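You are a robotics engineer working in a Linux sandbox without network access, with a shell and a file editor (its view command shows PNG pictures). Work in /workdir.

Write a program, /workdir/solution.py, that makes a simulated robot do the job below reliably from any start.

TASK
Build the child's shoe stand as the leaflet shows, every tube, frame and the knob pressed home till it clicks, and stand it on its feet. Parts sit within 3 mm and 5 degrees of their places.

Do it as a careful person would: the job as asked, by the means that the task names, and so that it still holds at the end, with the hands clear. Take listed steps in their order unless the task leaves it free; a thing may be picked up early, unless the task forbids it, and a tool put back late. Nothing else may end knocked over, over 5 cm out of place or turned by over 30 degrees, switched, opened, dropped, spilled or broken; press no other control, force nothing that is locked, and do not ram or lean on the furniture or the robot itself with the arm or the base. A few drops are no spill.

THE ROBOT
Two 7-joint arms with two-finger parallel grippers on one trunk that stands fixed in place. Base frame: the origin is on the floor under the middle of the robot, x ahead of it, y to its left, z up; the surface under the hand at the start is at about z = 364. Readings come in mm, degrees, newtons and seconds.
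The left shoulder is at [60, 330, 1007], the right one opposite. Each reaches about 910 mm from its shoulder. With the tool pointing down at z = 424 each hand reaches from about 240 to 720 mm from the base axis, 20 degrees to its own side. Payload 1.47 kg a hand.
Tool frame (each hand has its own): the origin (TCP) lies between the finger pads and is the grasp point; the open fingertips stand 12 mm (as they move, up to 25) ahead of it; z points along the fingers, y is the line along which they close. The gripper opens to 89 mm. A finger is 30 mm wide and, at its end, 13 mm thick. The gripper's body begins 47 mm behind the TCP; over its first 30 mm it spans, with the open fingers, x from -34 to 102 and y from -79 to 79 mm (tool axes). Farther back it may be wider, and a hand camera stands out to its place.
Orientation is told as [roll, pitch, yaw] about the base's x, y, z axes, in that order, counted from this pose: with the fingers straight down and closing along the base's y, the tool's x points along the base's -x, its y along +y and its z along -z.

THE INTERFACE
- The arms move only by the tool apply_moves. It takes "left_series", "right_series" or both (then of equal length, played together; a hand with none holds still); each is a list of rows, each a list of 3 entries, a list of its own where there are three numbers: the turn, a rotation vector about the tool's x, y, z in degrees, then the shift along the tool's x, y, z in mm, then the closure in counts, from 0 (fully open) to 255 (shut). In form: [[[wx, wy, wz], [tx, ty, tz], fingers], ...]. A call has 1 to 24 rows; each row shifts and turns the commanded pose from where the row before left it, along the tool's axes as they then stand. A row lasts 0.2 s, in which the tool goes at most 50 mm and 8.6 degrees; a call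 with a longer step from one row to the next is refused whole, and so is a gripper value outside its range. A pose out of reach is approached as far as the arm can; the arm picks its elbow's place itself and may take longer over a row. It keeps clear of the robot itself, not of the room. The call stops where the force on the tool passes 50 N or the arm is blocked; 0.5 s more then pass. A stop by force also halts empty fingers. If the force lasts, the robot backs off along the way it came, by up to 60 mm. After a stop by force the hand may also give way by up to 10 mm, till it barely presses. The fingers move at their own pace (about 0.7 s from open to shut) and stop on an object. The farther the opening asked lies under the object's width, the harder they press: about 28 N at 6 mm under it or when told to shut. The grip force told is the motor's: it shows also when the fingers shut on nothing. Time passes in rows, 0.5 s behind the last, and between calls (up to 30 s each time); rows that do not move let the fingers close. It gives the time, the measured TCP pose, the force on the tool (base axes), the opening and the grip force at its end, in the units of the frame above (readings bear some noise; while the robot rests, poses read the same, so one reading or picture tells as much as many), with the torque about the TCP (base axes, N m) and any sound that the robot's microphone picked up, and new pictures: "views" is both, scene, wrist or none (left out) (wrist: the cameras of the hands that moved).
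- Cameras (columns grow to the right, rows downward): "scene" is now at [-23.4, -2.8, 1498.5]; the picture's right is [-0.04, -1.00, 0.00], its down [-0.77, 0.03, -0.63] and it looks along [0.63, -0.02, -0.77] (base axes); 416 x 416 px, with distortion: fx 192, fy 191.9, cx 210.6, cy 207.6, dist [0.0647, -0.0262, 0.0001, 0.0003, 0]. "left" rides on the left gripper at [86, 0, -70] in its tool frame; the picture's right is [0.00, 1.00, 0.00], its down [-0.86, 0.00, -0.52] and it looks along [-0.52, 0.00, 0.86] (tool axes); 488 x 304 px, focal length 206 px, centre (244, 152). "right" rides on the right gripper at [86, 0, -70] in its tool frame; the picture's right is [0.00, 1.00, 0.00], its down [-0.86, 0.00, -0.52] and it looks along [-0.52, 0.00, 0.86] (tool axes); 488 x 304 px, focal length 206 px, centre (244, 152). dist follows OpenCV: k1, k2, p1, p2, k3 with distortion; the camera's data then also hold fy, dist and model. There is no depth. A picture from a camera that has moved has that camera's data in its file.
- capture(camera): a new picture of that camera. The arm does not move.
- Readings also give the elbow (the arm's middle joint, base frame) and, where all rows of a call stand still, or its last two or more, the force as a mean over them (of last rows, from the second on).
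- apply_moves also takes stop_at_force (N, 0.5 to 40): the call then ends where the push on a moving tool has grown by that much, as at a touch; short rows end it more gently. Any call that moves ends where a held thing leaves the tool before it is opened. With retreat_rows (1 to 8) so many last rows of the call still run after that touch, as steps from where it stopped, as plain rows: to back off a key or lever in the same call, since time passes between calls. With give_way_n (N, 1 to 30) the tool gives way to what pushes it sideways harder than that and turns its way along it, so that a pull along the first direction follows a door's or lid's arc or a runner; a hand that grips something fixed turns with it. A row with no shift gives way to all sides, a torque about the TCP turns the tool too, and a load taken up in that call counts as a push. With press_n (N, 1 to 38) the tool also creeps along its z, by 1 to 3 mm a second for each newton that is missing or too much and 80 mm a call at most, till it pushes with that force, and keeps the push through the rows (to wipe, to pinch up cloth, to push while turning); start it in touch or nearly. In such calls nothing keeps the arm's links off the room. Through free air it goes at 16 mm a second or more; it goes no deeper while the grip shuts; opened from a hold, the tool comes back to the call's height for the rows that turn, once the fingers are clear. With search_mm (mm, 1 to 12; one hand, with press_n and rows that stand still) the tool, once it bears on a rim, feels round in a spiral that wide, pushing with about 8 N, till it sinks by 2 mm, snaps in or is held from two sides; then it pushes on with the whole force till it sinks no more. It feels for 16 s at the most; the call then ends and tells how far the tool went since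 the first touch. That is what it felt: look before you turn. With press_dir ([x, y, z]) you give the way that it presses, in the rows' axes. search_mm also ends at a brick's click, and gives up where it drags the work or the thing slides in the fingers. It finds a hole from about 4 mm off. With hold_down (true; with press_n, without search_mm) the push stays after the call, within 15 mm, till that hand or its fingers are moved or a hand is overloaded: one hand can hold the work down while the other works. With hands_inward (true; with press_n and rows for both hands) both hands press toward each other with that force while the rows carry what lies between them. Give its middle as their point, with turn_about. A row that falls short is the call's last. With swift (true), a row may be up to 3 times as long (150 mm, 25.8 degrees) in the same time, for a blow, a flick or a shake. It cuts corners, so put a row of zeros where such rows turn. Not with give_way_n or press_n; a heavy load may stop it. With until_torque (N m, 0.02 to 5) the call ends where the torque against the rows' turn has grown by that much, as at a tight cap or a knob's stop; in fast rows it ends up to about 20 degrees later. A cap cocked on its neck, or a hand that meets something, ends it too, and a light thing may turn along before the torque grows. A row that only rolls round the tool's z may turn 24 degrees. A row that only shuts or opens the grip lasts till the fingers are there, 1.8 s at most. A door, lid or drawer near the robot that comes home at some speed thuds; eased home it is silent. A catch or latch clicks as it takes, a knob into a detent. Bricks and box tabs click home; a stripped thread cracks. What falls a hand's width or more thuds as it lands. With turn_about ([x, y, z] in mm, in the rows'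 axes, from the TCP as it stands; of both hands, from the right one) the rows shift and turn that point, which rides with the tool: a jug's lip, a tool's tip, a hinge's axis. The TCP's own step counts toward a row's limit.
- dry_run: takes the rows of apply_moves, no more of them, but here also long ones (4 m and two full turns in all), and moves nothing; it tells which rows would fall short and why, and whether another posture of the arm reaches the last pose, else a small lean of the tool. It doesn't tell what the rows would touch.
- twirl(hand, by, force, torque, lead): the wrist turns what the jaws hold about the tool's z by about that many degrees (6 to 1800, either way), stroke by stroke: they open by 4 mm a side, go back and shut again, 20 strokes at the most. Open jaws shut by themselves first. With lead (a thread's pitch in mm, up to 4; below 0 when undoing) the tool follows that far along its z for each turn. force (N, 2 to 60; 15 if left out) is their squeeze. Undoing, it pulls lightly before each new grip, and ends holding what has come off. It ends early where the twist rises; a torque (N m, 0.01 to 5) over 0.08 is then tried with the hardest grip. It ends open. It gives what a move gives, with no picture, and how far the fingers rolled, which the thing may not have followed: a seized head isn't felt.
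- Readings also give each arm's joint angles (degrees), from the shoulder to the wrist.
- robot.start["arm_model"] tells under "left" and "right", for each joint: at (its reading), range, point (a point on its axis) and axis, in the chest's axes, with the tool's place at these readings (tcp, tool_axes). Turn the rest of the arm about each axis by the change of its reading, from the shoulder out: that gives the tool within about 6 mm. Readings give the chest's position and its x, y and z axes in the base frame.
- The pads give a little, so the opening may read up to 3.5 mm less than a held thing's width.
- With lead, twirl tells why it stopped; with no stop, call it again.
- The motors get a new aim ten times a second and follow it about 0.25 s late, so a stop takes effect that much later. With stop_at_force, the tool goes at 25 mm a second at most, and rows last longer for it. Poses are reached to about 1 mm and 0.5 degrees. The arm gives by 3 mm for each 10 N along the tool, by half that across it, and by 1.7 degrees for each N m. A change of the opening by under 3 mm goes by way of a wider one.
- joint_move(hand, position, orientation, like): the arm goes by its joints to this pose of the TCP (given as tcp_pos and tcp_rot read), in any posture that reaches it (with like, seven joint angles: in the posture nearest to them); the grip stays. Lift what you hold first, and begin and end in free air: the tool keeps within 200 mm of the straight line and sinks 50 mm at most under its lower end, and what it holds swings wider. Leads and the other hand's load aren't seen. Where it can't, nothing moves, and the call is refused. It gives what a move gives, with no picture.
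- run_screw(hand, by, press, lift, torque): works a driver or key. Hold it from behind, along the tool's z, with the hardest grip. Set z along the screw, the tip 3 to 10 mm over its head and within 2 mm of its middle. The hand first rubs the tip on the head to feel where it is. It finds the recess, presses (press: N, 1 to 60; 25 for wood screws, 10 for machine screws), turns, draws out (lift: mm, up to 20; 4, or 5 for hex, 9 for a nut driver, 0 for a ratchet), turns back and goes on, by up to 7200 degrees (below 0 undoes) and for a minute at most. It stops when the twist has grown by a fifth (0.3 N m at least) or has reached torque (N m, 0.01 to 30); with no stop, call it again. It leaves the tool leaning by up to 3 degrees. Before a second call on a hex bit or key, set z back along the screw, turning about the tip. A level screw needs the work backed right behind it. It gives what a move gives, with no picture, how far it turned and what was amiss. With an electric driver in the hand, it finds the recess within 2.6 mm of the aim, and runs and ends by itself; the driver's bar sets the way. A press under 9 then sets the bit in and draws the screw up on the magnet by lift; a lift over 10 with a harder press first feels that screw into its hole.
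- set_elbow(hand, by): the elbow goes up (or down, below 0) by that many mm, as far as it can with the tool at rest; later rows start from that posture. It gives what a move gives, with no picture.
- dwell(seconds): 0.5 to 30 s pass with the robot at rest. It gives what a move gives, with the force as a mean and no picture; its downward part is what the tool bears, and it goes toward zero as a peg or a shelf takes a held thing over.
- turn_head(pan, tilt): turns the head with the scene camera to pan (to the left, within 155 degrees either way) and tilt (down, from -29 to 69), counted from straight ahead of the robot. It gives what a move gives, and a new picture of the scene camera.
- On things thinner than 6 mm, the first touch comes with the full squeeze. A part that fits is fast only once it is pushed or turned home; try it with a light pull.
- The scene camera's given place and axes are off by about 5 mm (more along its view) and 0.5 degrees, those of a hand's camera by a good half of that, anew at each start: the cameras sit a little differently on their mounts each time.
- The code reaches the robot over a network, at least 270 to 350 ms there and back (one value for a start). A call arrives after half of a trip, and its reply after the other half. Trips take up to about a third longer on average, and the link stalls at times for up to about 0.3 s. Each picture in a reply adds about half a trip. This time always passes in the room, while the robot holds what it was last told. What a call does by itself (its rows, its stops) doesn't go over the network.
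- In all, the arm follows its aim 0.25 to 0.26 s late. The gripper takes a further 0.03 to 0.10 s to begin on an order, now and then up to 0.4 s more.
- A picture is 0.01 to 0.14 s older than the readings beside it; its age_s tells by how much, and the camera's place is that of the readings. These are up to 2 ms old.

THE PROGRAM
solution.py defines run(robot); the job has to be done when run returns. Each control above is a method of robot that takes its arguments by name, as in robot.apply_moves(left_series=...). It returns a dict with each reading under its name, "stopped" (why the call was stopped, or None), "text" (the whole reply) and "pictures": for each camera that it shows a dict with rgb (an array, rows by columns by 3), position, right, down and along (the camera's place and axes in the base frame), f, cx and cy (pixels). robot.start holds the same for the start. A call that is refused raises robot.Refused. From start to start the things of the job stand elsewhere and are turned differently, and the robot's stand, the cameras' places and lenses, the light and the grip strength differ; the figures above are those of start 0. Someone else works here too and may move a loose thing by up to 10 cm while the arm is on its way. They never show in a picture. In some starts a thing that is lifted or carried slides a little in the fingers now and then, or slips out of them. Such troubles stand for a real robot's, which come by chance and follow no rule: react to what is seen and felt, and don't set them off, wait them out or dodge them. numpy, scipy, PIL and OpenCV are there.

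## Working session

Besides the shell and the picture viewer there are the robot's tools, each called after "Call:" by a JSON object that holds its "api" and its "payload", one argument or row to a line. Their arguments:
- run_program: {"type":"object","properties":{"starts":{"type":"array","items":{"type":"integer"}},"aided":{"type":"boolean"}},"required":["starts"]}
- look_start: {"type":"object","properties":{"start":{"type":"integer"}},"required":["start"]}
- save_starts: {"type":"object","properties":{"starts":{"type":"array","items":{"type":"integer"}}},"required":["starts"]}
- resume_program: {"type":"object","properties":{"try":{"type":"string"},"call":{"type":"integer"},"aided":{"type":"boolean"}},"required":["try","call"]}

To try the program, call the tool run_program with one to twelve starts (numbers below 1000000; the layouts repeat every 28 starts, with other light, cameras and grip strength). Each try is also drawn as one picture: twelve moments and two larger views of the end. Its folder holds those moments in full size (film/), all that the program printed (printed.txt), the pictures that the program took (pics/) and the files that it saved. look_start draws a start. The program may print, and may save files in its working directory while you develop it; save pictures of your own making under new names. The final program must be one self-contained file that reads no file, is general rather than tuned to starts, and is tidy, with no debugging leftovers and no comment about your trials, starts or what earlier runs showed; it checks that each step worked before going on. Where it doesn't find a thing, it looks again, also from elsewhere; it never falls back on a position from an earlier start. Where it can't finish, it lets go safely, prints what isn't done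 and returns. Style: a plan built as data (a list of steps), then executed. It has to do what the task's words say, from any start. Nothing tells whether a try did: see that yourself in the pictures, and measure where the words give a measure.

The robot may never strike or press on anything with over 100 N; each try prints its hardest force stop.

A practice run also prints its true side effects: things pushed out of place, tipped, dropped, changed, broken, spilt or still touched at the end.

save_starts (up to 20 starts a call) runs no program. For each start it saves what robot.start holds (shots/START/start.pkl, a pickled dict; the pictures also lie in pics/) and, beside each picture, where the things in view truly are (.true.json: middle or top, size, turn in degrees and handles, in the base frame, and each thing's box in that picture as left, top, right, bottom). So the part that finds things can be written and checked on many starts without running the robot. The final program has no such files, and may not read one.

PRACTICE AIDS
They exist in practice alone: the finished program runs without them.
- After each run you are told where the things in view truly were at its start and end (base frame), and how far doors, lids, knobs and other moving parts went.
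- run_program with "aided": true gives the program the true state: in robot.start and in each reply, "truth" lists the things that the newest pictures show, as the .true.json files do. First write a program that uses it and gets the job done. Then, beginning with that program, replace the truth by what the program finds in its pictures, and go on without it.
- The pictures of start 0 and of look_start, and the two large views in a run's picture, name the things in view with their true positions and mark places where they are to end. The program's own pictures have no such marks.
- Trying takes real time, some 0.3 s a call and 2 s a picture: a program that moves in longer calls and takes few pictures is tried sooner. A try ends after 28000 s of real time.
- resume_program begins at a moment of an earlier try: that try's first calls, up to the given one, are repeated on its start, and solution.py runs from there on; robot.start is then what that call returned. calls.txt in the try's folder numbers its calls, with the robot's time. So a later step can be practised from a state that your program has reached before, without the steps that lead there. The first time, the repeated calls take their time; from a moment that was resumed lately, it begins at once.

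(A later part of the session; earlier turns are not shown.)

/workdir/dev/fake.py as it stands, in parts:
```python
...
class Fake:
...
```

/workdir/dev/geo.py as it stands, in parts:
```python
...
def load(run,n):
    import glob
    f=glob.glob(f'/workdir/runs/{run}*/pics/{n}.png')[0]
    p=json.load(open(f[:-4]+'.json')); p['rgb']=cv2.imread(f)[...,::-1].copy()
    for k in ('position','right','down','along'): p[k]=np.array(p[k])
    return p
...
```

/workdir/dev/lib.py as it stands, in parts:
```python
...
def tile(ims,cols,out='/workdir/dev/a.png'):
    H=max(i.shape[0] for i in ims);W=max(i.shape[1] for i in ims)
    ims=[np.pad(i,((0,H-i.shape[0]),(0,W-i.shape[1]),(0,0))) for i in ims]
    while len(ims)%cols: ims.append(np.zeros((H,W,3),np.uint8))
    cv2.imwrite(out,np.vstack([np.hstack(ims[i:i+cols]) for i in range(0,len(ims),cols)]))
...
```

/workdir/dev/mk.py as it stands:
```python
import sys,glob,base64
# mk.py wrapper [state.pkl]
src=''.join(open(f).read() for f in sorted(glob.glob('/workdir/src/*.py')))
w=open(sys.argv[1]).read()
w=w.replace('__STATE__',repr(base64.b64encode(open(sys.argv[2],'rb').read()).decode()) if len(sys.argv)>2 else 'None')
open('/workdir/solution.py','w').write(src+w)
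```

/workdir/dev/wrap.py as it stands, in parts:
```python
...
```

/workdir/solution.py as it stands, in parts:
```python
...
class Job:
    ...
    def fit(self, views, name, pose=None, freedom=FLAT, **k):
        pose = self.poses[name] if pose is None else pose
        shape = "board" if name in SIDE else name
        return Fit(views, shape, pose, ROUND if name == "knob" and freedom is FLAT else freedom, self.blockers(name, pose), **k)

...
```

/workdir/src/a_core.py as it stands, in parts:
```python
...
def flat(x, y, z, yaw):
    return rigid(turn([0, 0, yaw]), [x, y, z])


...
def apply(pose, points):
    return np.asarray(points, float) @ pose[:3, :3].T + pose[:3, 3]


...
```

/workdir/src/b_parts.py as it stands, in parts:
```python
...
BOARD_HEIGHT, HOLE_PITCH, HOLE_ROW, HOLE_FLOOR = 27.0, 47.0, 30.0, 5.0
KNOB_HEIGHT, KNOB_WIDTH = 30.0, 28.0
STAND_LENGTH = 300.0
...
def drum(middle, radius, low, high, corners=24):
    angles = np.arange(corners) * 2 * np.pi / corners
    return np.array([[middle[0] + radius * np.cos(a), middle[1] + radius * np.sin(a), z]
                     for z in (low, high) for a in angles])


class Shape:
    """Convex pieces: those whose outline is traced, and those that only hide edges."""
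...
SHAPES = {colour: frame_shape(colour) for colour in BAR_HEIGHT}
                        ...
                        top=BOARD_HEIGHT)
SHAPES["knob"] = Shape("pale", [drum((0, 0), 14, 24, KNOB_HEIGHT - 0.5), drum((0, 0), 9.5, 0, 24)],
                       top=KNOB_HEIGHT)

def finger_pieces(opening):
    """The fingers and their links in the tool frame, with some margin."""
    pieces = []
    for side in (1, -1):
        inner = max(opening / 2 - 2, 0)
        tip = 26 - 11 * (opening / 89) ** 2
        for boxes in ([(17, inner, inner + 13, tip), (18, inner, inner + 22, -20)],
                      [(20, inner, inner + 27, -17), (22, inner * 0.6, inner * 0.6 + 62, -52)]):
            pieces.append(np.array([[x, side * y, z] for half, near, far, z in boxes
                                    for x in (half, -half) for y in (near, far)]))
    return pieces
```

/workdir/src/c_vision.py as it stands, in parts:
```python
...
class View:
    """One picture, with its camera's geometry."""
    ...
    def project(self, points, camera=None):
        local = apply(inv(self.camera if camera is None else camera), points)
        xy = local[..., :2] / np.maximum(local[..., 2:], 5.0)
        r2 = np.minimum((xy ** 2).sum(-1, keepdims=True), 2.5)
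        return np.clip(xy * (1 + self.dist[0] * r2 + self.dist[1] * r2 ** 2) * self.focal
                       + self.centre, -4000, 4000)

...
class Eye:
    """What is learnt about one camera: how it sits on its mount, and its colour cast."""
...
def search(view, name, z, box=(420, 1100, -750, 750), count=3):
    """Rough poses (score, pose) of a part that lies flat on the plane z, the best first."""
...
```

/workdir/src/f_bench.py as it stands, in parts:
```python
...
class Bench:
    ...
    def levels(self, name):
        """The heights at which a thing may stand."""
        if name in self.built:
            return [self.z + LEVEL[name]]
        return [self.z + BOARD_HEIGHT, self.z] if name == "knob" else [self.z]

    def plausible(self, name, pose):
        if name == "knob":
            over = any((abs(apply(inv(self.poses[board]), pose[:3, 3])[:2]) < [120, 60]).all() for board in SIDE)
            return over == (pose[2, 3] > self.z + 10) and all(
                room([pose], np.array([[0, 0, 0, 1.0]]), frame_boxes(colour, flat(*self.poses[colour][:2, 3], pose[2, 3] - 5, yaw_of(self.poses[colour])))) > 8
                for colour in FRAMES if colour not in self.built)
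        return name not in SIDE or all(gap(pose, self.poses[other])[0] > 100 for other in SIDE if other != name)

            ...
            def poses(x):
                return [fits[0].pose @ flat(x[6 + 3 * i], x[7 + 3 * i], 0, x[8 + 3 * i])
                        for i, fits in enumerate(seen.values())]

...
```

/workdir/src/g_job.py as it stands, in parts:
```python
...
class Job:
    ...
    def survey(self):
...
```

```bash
            pose = self.poses[board] @ flat(0, 0, 0, choice[0]) @ flat(choice[1], HOLE_ROW, 0, 0)
            line = apply(pose, [[0, 0, z] for z in range(60, 141, 8)])
            values = []
            for view in views:
                pixels = view.project(line)
                shown = view.inside(pixels) & (view.sample(view.hidden(), pixels) < 0.5)
                values += list(view.sample(view.map("grey"), pixels)[shown])
            return np.mean(values) if len(values) > 5 else np.inf

        half_turn, place = min(itertools.product((0, 180), HOLES), key=brightness)
        log('stock', board, half_turn, place, np.array([brightness(c) for c in itertools.product((0, 180), HOLES)]))  # DEV
        self.poses[board] = self.poses[board] @ flat(0, 0, 0, half_turn)
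        self.stock[board] = {**dict.fromkeys(HOLES, SHELF), place: HANDRAIL}

    def choose_site(self):
        """The blue frame's place: apex toward the robot, near the table's edge, clear of all else."""
        body, boxes = frame_balls("blue"), self.boxes(["blue"])
        middle = (self.poses["left"][1, 3] + self.poses["right"][1, 3]) / 2
        best = np.inf, None
        for x, y, yaw in itertools.product((0, 10, 20, 35), range(-90, 91, 10), (180, 172, 188)):
            pose = flat(self.near + 135 + x, middle + y, self.z, yaw)
            free = room([pose], body, boxes)
            cost = 3 * max(0, 22 - free) + 0.3 * x + 0.1 * abs(y) + 0.15 * abs(middle + y) + 0.8 * abs(yaw - 180)
            if free > 3 and cost < best[0]:
                best = cost, pose
        if best[1] is None:
            raise Trouble("there is no room to build")
        return best[1]

    def free_places(self, colour, close_to):
        """Where else a frame could lie on the table, the nearest places first."""
        body, boxes = frame_balls(colour), self.boxes([colour])
        places = [flat(x, y, self.z, yaw) for x in np.arange(self.near + 100, self.far - 40, 30)
                  for y in np.arange(self.sides[0] + 100, self.sides[1] - 100, 40) for yaw in range(-180, 180, 30)]
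        for pose in sorted(places, key=lambda pose: np.dot(gap(pose, close_to), (1, 1.2))):
            if self.on_table(apply(pose, body[:, :3]), 10) and room([pose], body, boxes) > 10:
                yield pose

    def standing_place(self):
        """Where the blue frame's feet go when the stand is raised, so that all its feet are clear."""
        base = self.poses["blue"]
        feet = np.array([[-w, v, 10, 10] for w in range(0, int(STAND_LENGTH) + 1, 15) for v in (-RAIL, 0, RAIL)], float)
        boxes = self.boxes(self.built)
        x = self.near + np.clip((self.far - self.near - STAND_LENGTH) / 2 - 15, 25, 50)
        places = [flat(x, base[1, 3] + y, self.z, yaw) for y in range(-100, 101, 10) for yaw in (180, 172, 188)]
        return min(places, key=lambda pose: 3 * max(0, 20 - room([pose], feet, boxes))
                   + 0.1 * abs(pose[1, 3] - base[1, 3]) + 0.3 * abs(wrap(yaw_of(pose) - yaw_of(base))))
E
git mv 2>/dev/null; rm src/f_job.py
cat > src/g_job.py <<'E'


# ------------------------------------------------------------------ the job

TUBE_GRIP = TUBE_LENGTH - 14        # where a tube is held, from its lower end
TUBE_OPENING, KNOB_OPENING, RAIL_OPENING = 38.0, 55.0, 50.0
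KNOB_GRIP = 24.0


def tube_balls(width):
    return np.array([[0, 0, z, width / 2] for z in np.linspace(6, TUBE_LENGTH - 6, 12)])


class Job:
    def __init__(self, robot):
        self.link = Link(robot)
        self.arms = {name: Arm(self.link, name) for name in SIDE}
        self.head = Eye()
        self.bench = Bench()
        self.standing = False

    # ---------------------------------------------------------- moving about

    def travel(self, arm, goal, **options):
        """Takes a hand and its load to a pose, after the other hand has made way."""
        for other in self.arms.values():
            if other is not arm:
                self.park(other)
        boxes = self.bench.boxes([arm.load.name] if arm.load else [])
        arm.go(*find_way(arm.name, arm.aim, goal, arm.balls, boxes), **options)

    def park(self, arm):
        if gap(arm.pose, arm.rest)[0] < 10:
            return
        try:
            arm.go(*find_way(arm.name, arm.aim, arm.rest, arm.balls, self.bench.boxes()), step=48, angle=8.4)
        except Trouble:
            arm.move(shifted(arm.aim, x=-40, z=max(40, 1150 - arm.aim[2, 3])))
            arm.swing(arm.rest)
        if max(abs(np.array(arm.reading("joint angles"))[[2, 4, 6]])) > 45:
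            arm.swing(arm.rest)

    def release(self, arm, opening, rise):
        arm.grip(closure_for(opening))
        arm.load = None
        arm.go(shifted(arm.aim, z=rise), step=25)

    # ---------------------------------------------------------- looking

    def overview(self, pan=0, tilt=45):
        for arm in self.arms.values():
            self.park(arm)
        return View(self.link.call("turn_head", pan=pan, tilt=tilt)["pictures"]["scene"], self.head)

    def rough_layout(self, view):
        found = {colour: search(view, colour, self.bench.z)[0] for colour in FRAMES}
        boards = sorted(search(view, "board", self.bench.z, count=2), key=lambda item: -item[1][1, 3])
        found.update(zip(SIDE, boards))
        if len(found) < 5 or min(score for score, _ in found.values()) < 0.06:
            return None
        return {name: pose for name, (_, pose) in found.items()}

    def survey(self):
        bench = self.bench
        for arm in self.arms.values():
            arm.swing(arm.rest)
        for pan, tilt in ((0, 45), (12, 38), (-12, 52)):
            scene = self.overview(pan, tilt)
            rough = self.rough_layout(scene)
            if rough:
                break
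        else:
            raise Trouble("the frames and the boards were not all found")
        bench.poses = dict(rough)
        middle = (rough["left"][:3, 3] + rough["right"][:3, 3]) / 2
        all_views = []
        for arm in self.arms.values():
            views = []
            for x, y, distance, azimuth, tilt in ((70, 190, 400, 0, 31), (30, 60, 340, -85, 28),
                                                  (30, 150, 340, 55, 25), (80, 130, 380, -20, 55)):
                self.travel(arm, tool_looking(middle + [x, arm.side * y, 0], distance, arm.side * azimuth, tilt),
                            step=48, angle=8.4)
                views.append(arm.look())
            for name, pose in bench.poses.items():
                if arm.side * (pose[1, 3] - middle[1]) > -100:
                    fit = bench.spot(views[0], name, pose[:3, 3], 130)
                    bench.poses[name] = fit.pose if fit else pose
            bench.calibrate(views)
            bench.read_stock(views, arm.name)
            all_views += views
        bench.align(scene, rough)
        bench.near, bench.far, bench.sides, bench.leaflet = table_limits(
            scene, bench.z, middle[1], [box_corners(item) for item in bench.things()])
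        self.note_knob(all_views)
        log({k: np.round(six(v)[[0, 1, 2, 5]], 1).tolist() for k, v in bench.poses.items()}, bench.near, bench.far, bench.sides, bench.leaflet, six(self.head.error))  # DEV

    def note_knob(self, views):
        """Looks for the knob on the boards; it counts as found where two views agree."""
        bench = self.bench
        fits = [bench.spot(view, "knob", bench.poses[board][:3, 3], 135) for view in views for board in SIDE]
        poses = [fit.pose for fit in fits if fit]
        agreed = [pose for pose in poses if sum(gap(pose, other)[0] < 5 for other in poses) > 1]
        log('knobs', [np.round(p[:3, 3]).tolist() for p in poses])  # DEV
        if agreed or poses:
            bench.poses["knob"] = (agreed or poses)[0]

    def find(self, name):
        """Looks for a thing that is not where it was: there, then from the head, then all over the table."""
        bench = self.bench
        places = [bench.poses[name][:3, 3]] if name in bench.poses else []

        def from_head():
            view = self.overview()
            for z in bench.levels(name):
                for _, pose in search(view, kind(name), z, (bench.near, bench.far + 80, *bench.sides), 2):
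                    if bench.plausible(name, pose):
                        yield pose[:3, 3]

        sweep = [np.array([x, y, bench.z]) for y in np.linspace(bench.sides[0] + 170, bench.sides[1] - 170, 4)
                 for x in (bench.near + 110, bench.far - 130)]
        for place in itertools.chain(places, from_head(), sweep):
            arm = next((arm for arm in self.arms.values() if arm.load), self.arms["left" if place[1] > 0 else "right"])
            for turned in (0, 50):
                azimuth = outward(arm.name, place) + arm.side * turned
                tools = [tool_looking(place, distance, azimuth, tilt)
                         for distance in (300, 360, 430) for tilt in (35, 45, 55, 65)]
                tool = next((tool for tool in tools if spare_reach(arm.name, tool) > 10
                             and room([tool], arm.balls, bench.boxes()) > 25), None)
                if tool is None:
                    continue
                self.travel(arm, tool)
                fit = bench.spot(arm.look(), name, place, 220)
                log('  find', name, place, fit and (six(fit.pose), fit.count, fit.share))  # DEV
                if fit:
                    return bench.move(name, fit.pose)
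        raise Trouble(f"{NAMES[name]} was not found")

    def approach(self, name, choose):
        """Brings a hand to where choose() wants it, looks, and goes on till the thing stays put."""
        bench = self.bench
        for _ in range(5):
            arm, hover, choice = choose()
            before = bench.poses[name]
            self.travel(arm, hover)
            view = arm.look()
            if not bench.update(view, name):
                self.find(name)
            elif gap(before, bench.poses[name])[0] < 12 and gap(before, bench.poses[name])[1] < 5:
                return arm, view, choice
        raise Trouble(f"{NAMES[name]} did not stay in place")

    def review(self):
        """Checks from the head that no frame or board has been moved, and finds those that have."""
        bench, view = self.bench, self.overview()
        for name in [name for name in (*FRAMES, *SIDE) if name not in bench.built]:
            x, y = bench.poses[name][:2, 3]
            there = search(view, kind(name), bench.z, (x - 12, x + 12, y - 12, y + 12))[0][0]
            best, pose = search(view, kind(name), bench.z, (x - 130, x + 130, y - 130, y + 130))[0]
            log('  review', name, there, best, gap(pose, bench.poses[name])[0])  # DEV
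            if best > 1.3 * there:
                if name in SIDE and abs(wrap(yaw_of(pose) - yaw_of(bench.poses[name]))) > 90:
                    pose = pose @ flat(0, 0, 0, 180)
                bench.poses[name] = pose
                self.find(name)

    # ---------------------------------------------------------- taking and pressing home

    def take(self, arm, tool, load, pose):
        """Comes down on a part that lies at this pose, and grips it."""
        arm.settle(shifted(tool, z=32), within=1.0)
        if arm.press(32, 4) and arm.pose[2, 3] > tool[2, 3] + 4:
            arm.go(shifted(arm.aim, z=50))
            raise Trouble(f"something was in the way of the {arm.name} hand")
        opening = arm.opening
        arm.grip(SHUT)
        arm.load = load
        load.pose = inv(arm.pose) @ pose
        log('  took', load.name, arm.opening, six(inv(tool) @ arm.pose))  # DEV
        if not arm.holds:
            self.release(arm, opening, 60)
            raise Trouble(f"the {arm.name} hand did not get hold of {NAMES[load.name]}")
        load.pose[1, 3] -= (inv(arm.pose) @ tool)[1, 3]

    def press_home(self, arm, home, clear, forces):
        """Lowers the load, from so far over its home, till it clicks. Returns whether it did."""
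        tool, heard = home @ inv(arm.load.pose), self.link.snaps()
        arm.settle(shifted(tool, z=clear))
        for force in forces:
            arm.press(arm.pose[2, 3] - tool[2, 3] + 4 + force, force)
            high = arm.pose[2, 3] - tool[2, 3]
            log('  press', force, arm.pose[:3, 3] - tool[:3, 3], arm.force, arm.opening, self.link.snaps() - heard)  # DEV
            if self.link.snaps() > heard or not arm.holds or high < -8:
                break
            if high > 7:
                arm.move(arm.aim, rest=2, press_n=12, search_mm=7, press_dir=(-arm.aim[2, :3]).tolist())
                arm.aim = arm.pose
                log('  search', arm.pose[:3, 3] - tool[:3, 3], arm.force, self.link.snaps() - heard, self.link.state['text'][-250:])  # DEV
                if self.link.snaps() > heard or arm.pose[2, 3] - tool[2, 3] > 7:
                    break
        if self.link.snaps() == heard:
            arm.go(shifted(arm.aim, z=clear + 12), step=15)
        return self.link.snaps() > heard

    # ---------------------------------------------------------- frames

    def plan_frame(self, colour, goal):
        """A hand, a grasp and a way for a frame: to its goal, or else to where it can be gripped anew."""
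        bench = self.bench
        start, boxes = bench.poses[colour], bench.boxes([colour])
        plan = next(plan_carry(colour, start, goal, boxes), None)
        if plan:
            return plan, goal
        for place in itertools.islice(bench.free_places(colour, start), 400):
            if next(plan_carry(colour, place, goal, boxes), None):
                plan = next(plan_carry(colour, start, place, boxes), None)
                if plan:
                    return plan, place
        raise Trouble(f"no way was found for {NAMES[colour]}")

    def see_load(self, arm):
        """Corrects how a frame lies in the fingers; returns the view."""
        view, name = arm.look(), arm.load.name
        pose = arm.pose @ arm.load.pose
        fit = self.bench.fit([view], name, pose, FREE)
        if not fit.good(100, 0.7):
            fit = max(fit, self.bench.fit([view], name, pose, FREE, spans=(22, 16, 11, 7, 5, 3, 2)), key=lambda f: f.count)
        log('  in hand', six(inv(pose) @ fit.pose), fit.count, fit.share, arm.opening)  # DEV
        if not arm.holds or not fit.good(100):
            raise Trouble(f"{NAMES[name]} is not as it should be in the fingers")
        arm.load.pose = inv(arm.pose) @ fit.pose
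        self.bench.poses[name] = fit.pose
        return view

    def carry_frame(self, colour, goal):
        """Takes a frame to just over its goal, laying it down on the way if need be."""
        bench = self.bench

        def choose():
            (hand, grasp, way), end = self.plan_frame(colour, goal)
            log('  plan', hand, grasp[:3, 3], heading(grasp[:3, 1]) + 90, np.degrees(np.arccos(-grasp[2, 2])), len(way), six(end))  # DEV
            self.arms[hand].closure = closure_for(BAR_OPENING)
            return self.arms[hand], shifted(bench.poses[colour], z=70) @ grasp, (grasp, way, end)

        for _ in range(3):
            arm, _, (grasp, way, end) = self.approach(colour, choose)
            pose = bench.poses[colour]
            self.take(arm, pose @ grasp, Load(colour, BAR, None, frame_balls(colour)), pose)
            way = [shifted(pose, z=way[1][2, 3] - way[0][2, 3])] + way[2:]
            arm.go(way[0] @ inv(arm.load.pose), step=20)
            self.see_load(arm)
            arm.go(*[step @ inv(arm.load.pose) for step in between(way, 30, 7)], step=50, angle=8)
            if end is goal:
                return arm
            self.lay_down(arm, end)
        raise Trouble(f"{NAMES[colour]} could not be brought to its place")

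    def lay_down(self, arm, pose):
        """Lays the frame that hovers over this place on the table."""
        colour = arm.load.name
        self.see_load(arm)
        arm.go(shifted(pose, z=10) @ inv(arm.load.pose))
        arm.press(16, 3)
        self.bench.poses[colour] = pose
        self.release(arm, BAR_OPENING, 70)
        if not self.bench.update(arm.look(), colour):
            self.find(colour)

    def lay_base(self):
        bench = self.bench
        site = bench.choose_site()
        self.lay_down(self.carry_frame("blue", site), site)
        if gap(bench.poses["blue"], site)[0] > 20:
            raise Trouble("the blue frame is not where it should lie")
        bench.built.append("blue")

    def fit_frame(self, colour):
        bench, below = self.bench, self.bench.built[-1]
        self.review()
        arm = self.carry_frame(colour, shifted(bench.poses["blue"], z=LEVEL[colour]))
        for _ in range(5):
            before = bench.poses["blue"]
            bench.update(self.see_load(arm), below)
            home = shifted(bench.poses["blue"], z=LEVEL[colour])
            if gap(home, shifted(arm.pose @ arm.load.pose, z=-22))[0] > 8 or gap(before, bench.poses["blue"])[0] > 8:
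                self.travel(arm, shifted(home, z=22) @ inv(arm.load.pose))
            elif self.press_home(arm, home, 16, (5, 10, 18)):
                break
        else:
            raise Trouble(f"{NAMES[colour]} did not click home")
        bench.poses[colour] = home
        bench.built.append(colour)
        self.release(arm, BAR_OPENING, 70)
        bench.update(arm.look(), colour)

    # ---------------------------------------------------------- tubes

    def take_tube(self, colour, socket):
        """Draws a tube of the socket's kind from a board; returns the hand that holds it."""
        bench = self.bench
        width = HANDRAIL if socket == APEX else SHELF
        over = apply(bench.seat(colour, socket), [0, 0, TUBE_GRIP + 45])
        boards = [board for board in sorted(SIDE, reverse=colour == "white")
                  if width in bench.stock[board].values() and least_tilt(board, [over])]
        if not boards:
            raise Trouble("no tube is left within reach")
        board, arm = boards[0], self.arms[boards[0]]
        place = min((place for place, there in bench.stock[board].items() if there == width),
                    key=lambda place: arm.side * bench.hole(board, place)[1, 3])

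        def grasp():
            top = apply(bench.hole(board, place), [0, 0, TUBE_GRIP])
            across = yaw_of(bench.poses[board]) + 90
            azimuth = across + 180 * (abs(wrap(across - outward(board, top))) > 90)
            return tool_at(top, azimuth, max(least_tilt(board, [over]), least_tilt(board, [top], azimuth) or 60))

        arm.closure = closure_for(TUBE_OPENING)
        self.approach(board, lambda: (arm, shifted(grasp(), z=50), None))
        self.take(arm, grasp(), Load("tube", width, None, tube_balls(width)), bench.hole(board, place))
        del bench.stock[board][place]
        arm.go(shifted(arm.aim, z=50), step=15)
        return arm

    def fit_upright(self, arm, colour, home, clear):
        """Presses a held tube or the knob home at a place on a frame."""
        bench = self.bench

        def aim():
            pose = bench.poses[colour] @ home
            tool = pose @ inv(arm.load.pose)
            spin = outward(arm.name, tool[:3, 3]) - heading(tool[:3, 1]) - 90
            return pose @ flat(0, 0, 0, spin)

        for _ in range(4):
            self.approach(colour, lambda: (arm, shifted(aim(), z=clear + 25) @ inv(arm.load.pose), None))
            if not arm.holds:
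                raise Trouble(f"{NAMES[arm.load.name]} slipped from the fingers")
            if self.press_home(arm, aim(), clear, (10, 20)):
                return
        raise Trouble(f"{NAMES[arm.load.name]} did not click home")

    def fit_tube(self, colour, socket):
        arm = self.take_tube(colour, socket)
        self.fit_upright(arm, colour, inv(self.bench.poses[colour]) @ self.bench.seat(colour, socket), 22)
        self.bench.filled[colour].add(socket)
        self.release(arm, TUBE_OPENING, 45)

    # ---------------------------------------------------------- the knob

    def fit_knob(self):
        bench = self.bench
        home = flat(*SOCKETS[APEX], BOSS_HEIGHT["red"], 0)
        if "knob" not in bench.poses:
            self.find("knob")

        def grasp():
            cap = apply(bench.poses["knob"], [0, 0, KNOB_GRIP])
            places = [shifted(bench.poses["red"] @ home, z=KNOB_GRIP + 45)[:3, 3], cap]
            choices = [(tilt + 0.1 * abs(turned) + 0.02 * abs(cap[1] - SHOULDER[hand][1]), hand,
                        tool_at(cap, outward(hand, cap) + turned, tilt) @ rigid(None, [0, 0, -8]))
                       for hand in SIDE for turned in (0, 30, -30, 60, -60, 90, -90)
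                       for tilt in range(least_tilt(hand, places, tilts=range(20, 60, 5)) or 60, 60, 5)]
            for _, hand, tool in sorted(choices, key=lambda item: item[0]):
                if spare_reach(hand, tool) > 10 and room([tool, shifted(tool, z=35), shifted(tool, z=70)],
                                                         hand_balls(KNOB_OPENING), bench.boxes(["knob"])) > 3:
                    self.arms[hand].closure = closure_for(KNOB_OPENING)
                    return self.arms[hand], shifted(tool, z=70), inv(bench.poses["knob"]) @ tool
            raise Trouble("the knob is out of reach")

        arm, _, tool = self.approach("knob", grasp)
        pose = bench.poses["knob"]
        self.take(arm, pose @ tool, Load("knob", KNOB_WIDTH, None, np.array([[0, 0, 15, 15.0]])), pose)
        arm.go(shifted(arm.aim, z=50), step=20)
        self.fit_upright(arm, "red", home, 18)
        bench.poses["knob"] = bench.poses["red"] @ home
        bench.built.append("knob")
        self.release(arm, KNOB_OPENING, 45)

    # ---------------------------------------------------------- raising the stand

    def raise_stand(self):
        bench = self.bench
        for arm in self.arms.values():
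            self.park(arm)

        def choose():
            base = bench.poses["blue"]
            way = raising_way(base, bench.standing_place())
            choices = []
            for hand, height, turned, tilt in itertools.product(SIDE, (190, 115), (10, 25, 40), (85, 95, 105, 112)):
                grasp = tool_at([*SOCKETS[APEX], height], 180 - SIDE[hand] * turned, tilt)
                spare = min(spare_reach(hand, way[-1] @ grasp), 60)
                if spare > 5:
                    choices.append((0.3 * abs(turned - 22) + 0.3 * abs(tilt - 100) + (height < 150) * 6 - 0.3 * spare,
                                    hand, grasp))
            for _, hand, grasp in sorted(choices, key=lambda item: item[0]):
                arm, ready = self.arms[hand], base @ grasp @ rigid(None, [0, 0, -70])
                arm.closure = closure_for(RAIL_OPENING)
                approach = find_way(hand, arm.aim, ready, arm.balls, bench.boxes())
                if arm.can_follow(*approach, *[pose @ grasp for pose in way]):
                    log('  raise', hand, grasp[:3, 3], heading(grasp[:3, 1]) + 90, np.degrees(np.arccos(-grasp[2, 2])))  # DEV
                    return arm, ready, grasp
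            raise Trouble("no hand can raise the stand")

        arm, ready, grasp = choose()
        self.travel(arm, ready)
        view = arm.look()
        fits = [Fit([view], colour, bench.poses[colour]) for colour in FRAMES]
        log('  stack', [(f.count, round(f.share, 2), six(inv(bench.poses[c]) @ f.pose)[[0, 1, 5]].round(1).tolist()) for c, f in zip(FRAMES, fits)])  # DEV
        base = bench.poses["blue"]
        arm.settle(base @ grasp, within=1.5)
        arm.grip(SHUT)
        arm.load = Load("stand", HANDRAIL, inv(arm.pose) @ base, np.zeros((0, 4)))
        if not arm.holds:
            arm.grip(closure_for(RAIL_OPENING))
            arm.load = None
            arm.go(ready)
            raise Trouble("the hand did not get hold of the handrail")
        way = raising_way(base, bench.standing_place())
        arm.go(*[pose @ inv(arm.load.pose) for pose in way[1:]], step=25, angle=4)
        arm.press(14, 4)
        bench.move("blue", shifted(way[-1], z=-6))
        arm.grip(closure_for(RAIL_OPENING))
        arm.load = None
        arm.go(arm.aim @ rigid(None, [0, 0, -90]))
        view = arm.look()
        fits = [Fit([view], colour, bench.poses[colour], FREE) for colour in FRAMES]
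        log('  stands', [(f.count, round(f.share, 2), six(inv(bench.poses[c]) @ f.pose).round(1).tolist()) for c, f in zip(FRAMES, fits)])  # DEV
        self.standing = True
        self.park(arm)

    # ---------------------------------------------------------- trouble

    def recover(self):
        """Puts down whatever is held and takes the hands away."""
        for arm in self.arms.values():
            if arm.load:
                log('  recover', arm.load.name, arm.opening, six(arm.pose))  # DEV
                arm.look()  # DEV
                if arm.holds:
                    arm.press(40, 3)
                self.release(arm, min(89, arm.load.width + 30), 50)
            self.park(arm)


NAMES = {"blue": "the blue frame", "white": "the white frame", "red": "the red frame", "knob": "the knob",
         "left": "the left board", "right": "the right board", "tube": "a tube", "stand": "the stand"}
SOCKET_NAMES = ("a lower shelf tube", "the other lower shelf tube", "an upper shelf tube",
                "the other upper shelf tube", "a handrail tube")


def tube_steps(colour, order):
    return [(f"press {SOCKET_NAMES[i]} into {NAMES[colour]}", Job.fit_tube, (colour, socket))
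            for i, socket in enumerate(order)]


PLAN = [
    ("find the parts", Job.survey, ()),
    ("lay the blue frame in front", Job.lay_base, ()),
    *tube_steps("blue", (0, 1, 2, 3, APEX)),
    ("press the white frame on", Job.fit_frame, ("white",)),
    *tube_steps("white", (1, 0, 3, 2, APEX)),
    ("press the red frame on", Job.fit_frame, ("red",)),
    ("press the knob on", Job.fit_knob, ()),
    ("stand it on its feet", Job.raise_stand, ()),
]
ATTEMPTS = 4


def carry_out(job, action, arguments):
    """Does one step, again if need be. Returns what went wrong in the end, or None."""
    trouble = None
    for _ in range(ATTEMPTS):
        try:
            action(job, *arguments)
            return None
        except Trouble as error:
            trouble = error
            log('TROUBLE', job.link.robot.n, error)  # DEV
        try:
            job.recover()
        except Trouble as error:
            trouble = error
            log('TROUBLE in recovery', job.link.robot.n, error)  # DEV
    return trouble


def run(robot):
    job = Job(robot)
    for number, (text, action, arguments) in enumerate(PLAN):
        if dev_step(job, number, text): continue  # DEV
        trouble = carry_out(job, action, arguments)
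        if trouble:
            print(f"Stopped: {trouble}. Not done: " + "; ".join(step[0] for step in PLAN[number:]) + ".")
            return
    print("The shoe stand is built and stands on its feet.")
E
cat > dev/wrap.py <<'E'


import pickle,time,base64
STATE = __STATE__
T0=time.time()
def log(*a): print(*[np.round(x,2) if isinstance(x,(float,np.ndarray,np.floating)) else x for x in a],flush=True)
def six(T): return np.r_[T[:3,3],Rotation.from_matrix(T[:3,:3]).as_euler('xyz',degrees=True)]
np.set_printoptions(suppress=True,linewidth=200)
class Rec:
    def __init__(s,robot): s.r=robot; s.log=[]; s.start=robot.start; s.Refused=robot.Refused; s.n=0; s.first=0
    def __getattr__(s,name):
        f=getattr(s.r,name)
        def g(**k):
            s.n+=1
            r=f(**k); s.log.append((s.n,name,k,r))
            if 'heard' in r['text']: print('   #',s.n,[l for l in r['text'].split('\n') if 'heard' in l])
            if r.get('stopped') and 'as much as was asked' not in str(r['stopped']): print('   #',s.n,'STOP',r['stopped'])
            return r
        return g
def dump(job,number):
    return dict(number=number,n=job.link.robot.n,bench=job.bench.__dict__,head=job.head.__dict__,arms={h:(a.eye.__dict__,a.offset,a.closure) for h,a in job.arms.items()})
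def dev_step(job,number,text):
    rec=job.link.robot
    if number==0 and STATE:
        st=pickle.loads(base64.b64decode(STATE)); rec.first=st['number']; rec.n=st['n']
        job.bench.__dict__.update(st['bench']); job.head.__dict__.update(st['head'])
        for h,(e,o,c) in st['arms'].items():
            a=job.arms[h]; a.eye.__dict__.update(e); a.offset=o; a.closure=c; a.aim=a.pose
    if number<rec.first: return True
    print('==',number,text,'call',rec.n,'t',job.link.state.get('clock'),round(time.time()-T0),flush=True)
    pickle.dump(dump(job,number),open(f'state{rec.n}.pkl','wb'))
real_run=run
def run(robot):
    rec=Rec(robot)
    try: real_run(rec); print('end',rec.n,round(time.time()-T0))
    finally: pickle.dump(rec.log,open('log.pkl','wb'))
E
python - <<'E'
p='/workdir/dev/lib.py'; s=open(p).read()
s+='''def log(*a): print(*[np.round(x,2) if isinstance(x,(float,np.ndarray,np.floating)) else x for x in a],flush=True)
def six(T): return np.r_[T[:3,3],Rotation.from_matrix(T[:3,:3]).as_euler('xyz',degrees=True)]
'''
open(p,'w').write(s)
E
cat > dev/fake.py <<'E'
# kinematic stand-in that replays the survey pictures of an earlier run
from lib import *
class Fake:
    class Refused(Exception): pass
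    def __init__(s,run):
        L=pickle.load(open(f'/workdir/runs/{run}/log.pkl','rb')); s.n=0
        s.pics=[r['pictures'] for n,name,k,r in L if name in('capture','turn_head')]
        s.start=dict(L[1][3]); s.st=dict(s.start)
        s.T={h:rigid(Rotation.from_euler('xyz',s.st[h+'_tcp_rot'],degrees=True).as_matrix()@TOOL_ZERO,s.st[h+'_tcp_pos']) for h in SIDE}
    def rep(s):
        s.n+=1
        for h,T in s.T.items():
            s.st[h+'_tcp_pos']=T[:3,3].tolist(); s.st[h+'_tcp_rot']=Rotation.from_matrix(T[:3,:3]@TOOL_ZERO).as_euler('xyz',degrees=True).tolist()
        return dict(s.st,text='',stopped=None)
    def joint_move(s,hand,position,orientation,like):
        s.T[hand]=rigid(Rotation.from_euler('xyz',orientation,degrees=True).as_matrix()@TOOL_ZERO,position); return s.rep()
    def apply_moves(s,**k):
        for h in SIDE:
            for w,t,c in k.get(h+'_series',[]): s.T[h]=s.T[h]@rigid(turn(w),t)
        return s.rep()
    def capture(s,camera): return dict(text='',stopped=None,pictures=s.pics.pop(0))
    def turn_head(s,pan,tilt): return dict(s.rep(),pictures=s.pics.pop(0))
if __name__=='__main__':
    t=time.time(); job=Job(Fake(sys.argv[1])); job.survey(); print(time.time()-t, job.link.robot.n)
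    b=job.bench; t=time.time(); site=b.choose_site(); print(six(site),time.time()-t)
    t=time.time(); print(job.plan_frame('blue',site)[0][0],time.time()-t)
    b.poses['blue']=site; b.built=['blue']; e=b.standing_place(); print(six(e))
    for p in raising_way(site,e)[::3]: print(six(p@flat(FOOT,0,0,0)))
E
cd dev; python fake.py 007_start0
```

```text
calib [-3.37  1.04  1.82 -0.17  0.23  0.51] 0.23 {'blue': 4, 'white': 4, 'red': 2, 'left': 4}
calib [-3.4   1.15  1.9  -0.14  0.25  0.57] 0.22 {'blue': 4, 'white': 4, 'red': 2, 'left': 4}
stock left 0 -94.0 [0.4  0.77 0.81 0.84 0.85 0.87 0.83 0.79 0.88 0.94]
calib [ 0.76  1.17  0.6  -0.22 -0.01  0.01] 0.24 {'blue': 4, 'white': 2, 'red': 3, 'right': 3}
calib [ 0.96  1.29  0.7  -0.21 -0.03  0.01] 0.23 {'blue': 4, 'white': 2, 'red': 3, 'right': 4}
stock right 0 94.0 [0.66 0.8  0.77 0.75 0.33 1.34 1.04 1.06 1.01 0.95]
knobs []
{'blue': [671.9, 4.0, 740.0, -90.1], 'white': [820.5, 243.6, 740.0, -90.1], 'red': [845.4, -313.9, 740.0, -100.8], 'left': [619.1, 269.2, 740.0, -88.5], 'right': [642.3, -266.4, 740.0, -94.5]} 512.0 964.0 (-536.0, 552.0) (-200.0, 252.0) [-2.29 -0.02  5.16 -0.12 -0.35  0.02]
12.234606504440308 12
[647.     1.42 740.     0.     0.   180.  ] 0.6507971286773682
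left 1.4080114364624023
[562.     1.42 740.     0.     0.   180.  ]
[772.     1.42 740.     0.     0.   180.  ]
[769.29   1.42 746.     0.   -18.   180.  ]
[685.66   1.42 746.     0.   -36.   180.  ]
[619.29   1.42 746.     0.   -54.   180.  ]
[576.68   1.42 746.     0.   -72.   180.  ]
[562.     1.42 746.   180.   -90.     0.  ]<sys>:0: UserWarning: Gimbal lock detected. Setting third angle to zero since it is not possible to uniquely determine all angles.
```

```bash
cd /workdir/dev; cat > t4.py <<'E'
from fake import *
job=Job(Fake(sys.argv[1])); keep=[]
job.note_knob=lambda v: keep.extend(v)
job.survey(); b=job.bench
pickle.dump((b,keep),open('sv.pkl','wb'))
ims=[]
for v in keep:
    p=b.poses['right']; x,y=p[:2,3]
    for z in b.levels('knob'):
        for sc,pose in search(v,'knob',z,(x-135,x+135,y-135,y+135),2):
            f=b.fit([v],'knob',pose)
            if sc>0.15: print(round(sc,2),pose[:3,3].round(),b.plausible('knob',pose),f.count,round(f.share,2),f.pose[:2,3].round(1))
    print()
E
python t4.py 007_start0 | tail -n +9
```

```text
0.36 [ 603. -357.  767.] True 20 0.56 [ 602.2 -357.9]
0.41 [ 595. -373.  740.] False 19 0.53 [ 594.1 -375.4]
```

```bash
cd /workdir/dev; cat > t5.py <<'E'
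from lib import *
b,keep=pickle.load(open('sv.pkl','rb')) if 0 else (None,None)
st=pickle.load(open('/workdir/runs/007_start0/state296.pkl','rb')); e=Eye(); e.error,e.tint=st['eyes']['right'][:2]
L=pickle.load(open('/workdir/runs/009_start0/log.pkl','rb')); L7=pickle.load(open('/workdir/runs/007_start0/log.pkl','rb'))
P=[r['pictures']['right'] for n,name,k,r in L7 if name=='capture' and k['camera']=='right']
Q=[r['pictures']['right'] for n,name,k,r in L if name=='capture' and k['camera']=='right']
ims=[]
for p,K in [(P[2],flat(600,-360,767,0)),(P[4],flat(600,-360,767,0)),(P[-6],flat(600,-360,767,0)),(Q[0],flat(600,-360,767,0)),(Q[1],flat(546,-3,1070,0)),(Q[2],flat(546,-3,1040,0))]:
    v=View(p,e); c=v.project(apply(K,[0,0,20])).round().astype(int); c=np.clip(c,[30,30],[457,273])
    im=cv2.resize(v.rgb.astype(np.uint8)[...,::-1],None,fx=6,fy=6,interpolation=cv2.INTER_CUBIC)
    for piece in SHAPES['knob'].traced:
        for q in v.project(apply(K,piece)): cv2.circle(im,tuple(((q+.5)*6).astype(int)),1,(0,0,255),-1)
    ims.append(im[(c[1]-30)*6:(c[1]+30)*6,(c[0]-30)*6:(c[0]+30)*6])
tile(ims,3)
E
python t5.py
```

```text
(no output)
```

View /workdir/dev/a.png

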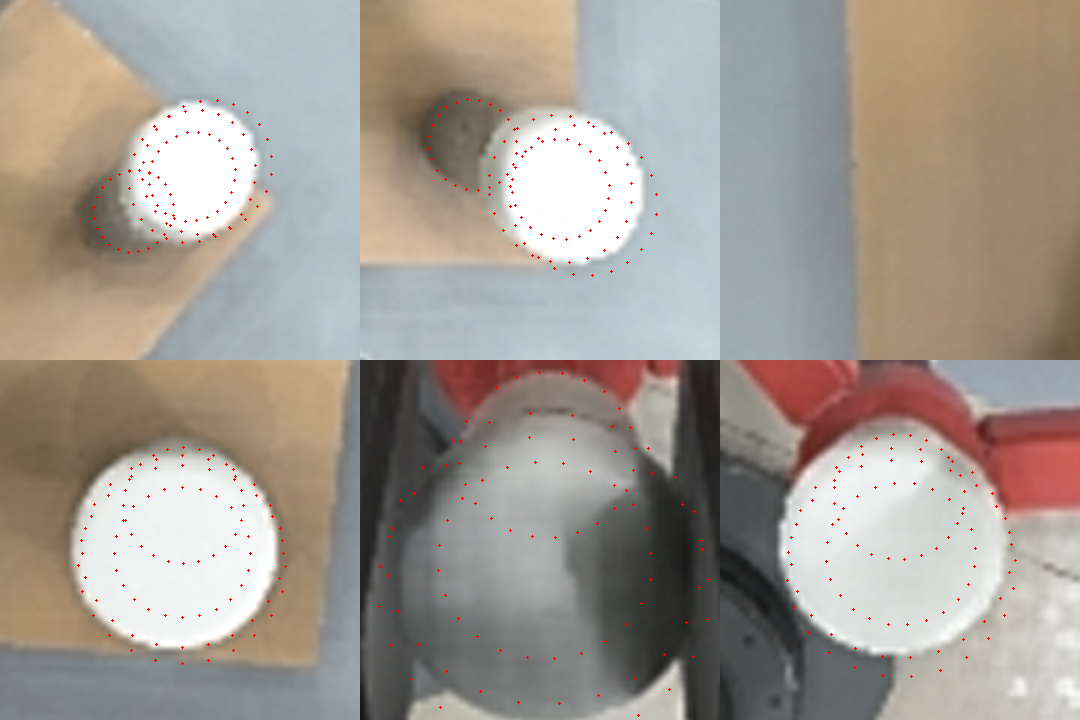

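```bash
cd /workdir; python - <<'E'
p='src/b_parts.py'; s=open(p).read()
i=s.index('SHAPES["knob"]'); j=s.index('def finger_pieces')
s=s[:i]+'''SHAPES["knob"] = Shape("pale", [drum((0, 0), 13.6, KNOB_HEIGHT - 0.4, KNOB_HEIGHT - 0.4, 36)], top=KNOB_HEIGHT)


'''+s[j:]
s=s.replace('KNOB_WIDTH = 30.0, 28.0','KNOB_WIDTH = 30.0, 27.5')
open(p,'w').write(s)
E
cd dev; python t4.py 007_start0 | tail -n +9 | grep .; cd ..; python dev/mk.py dev/wrap.py; python -m py_compile solution.py
```

```text
0.15 [ 543. -233.  740.] True 0 0 [ 543.3 -228.6]
0.38 [ 603. -357.  767.] True 33 0.92 [ 602.2 -358.1]
0.41 [ 595. -373.  740.] False 18 0.5 [ 595.  -374.3]
```

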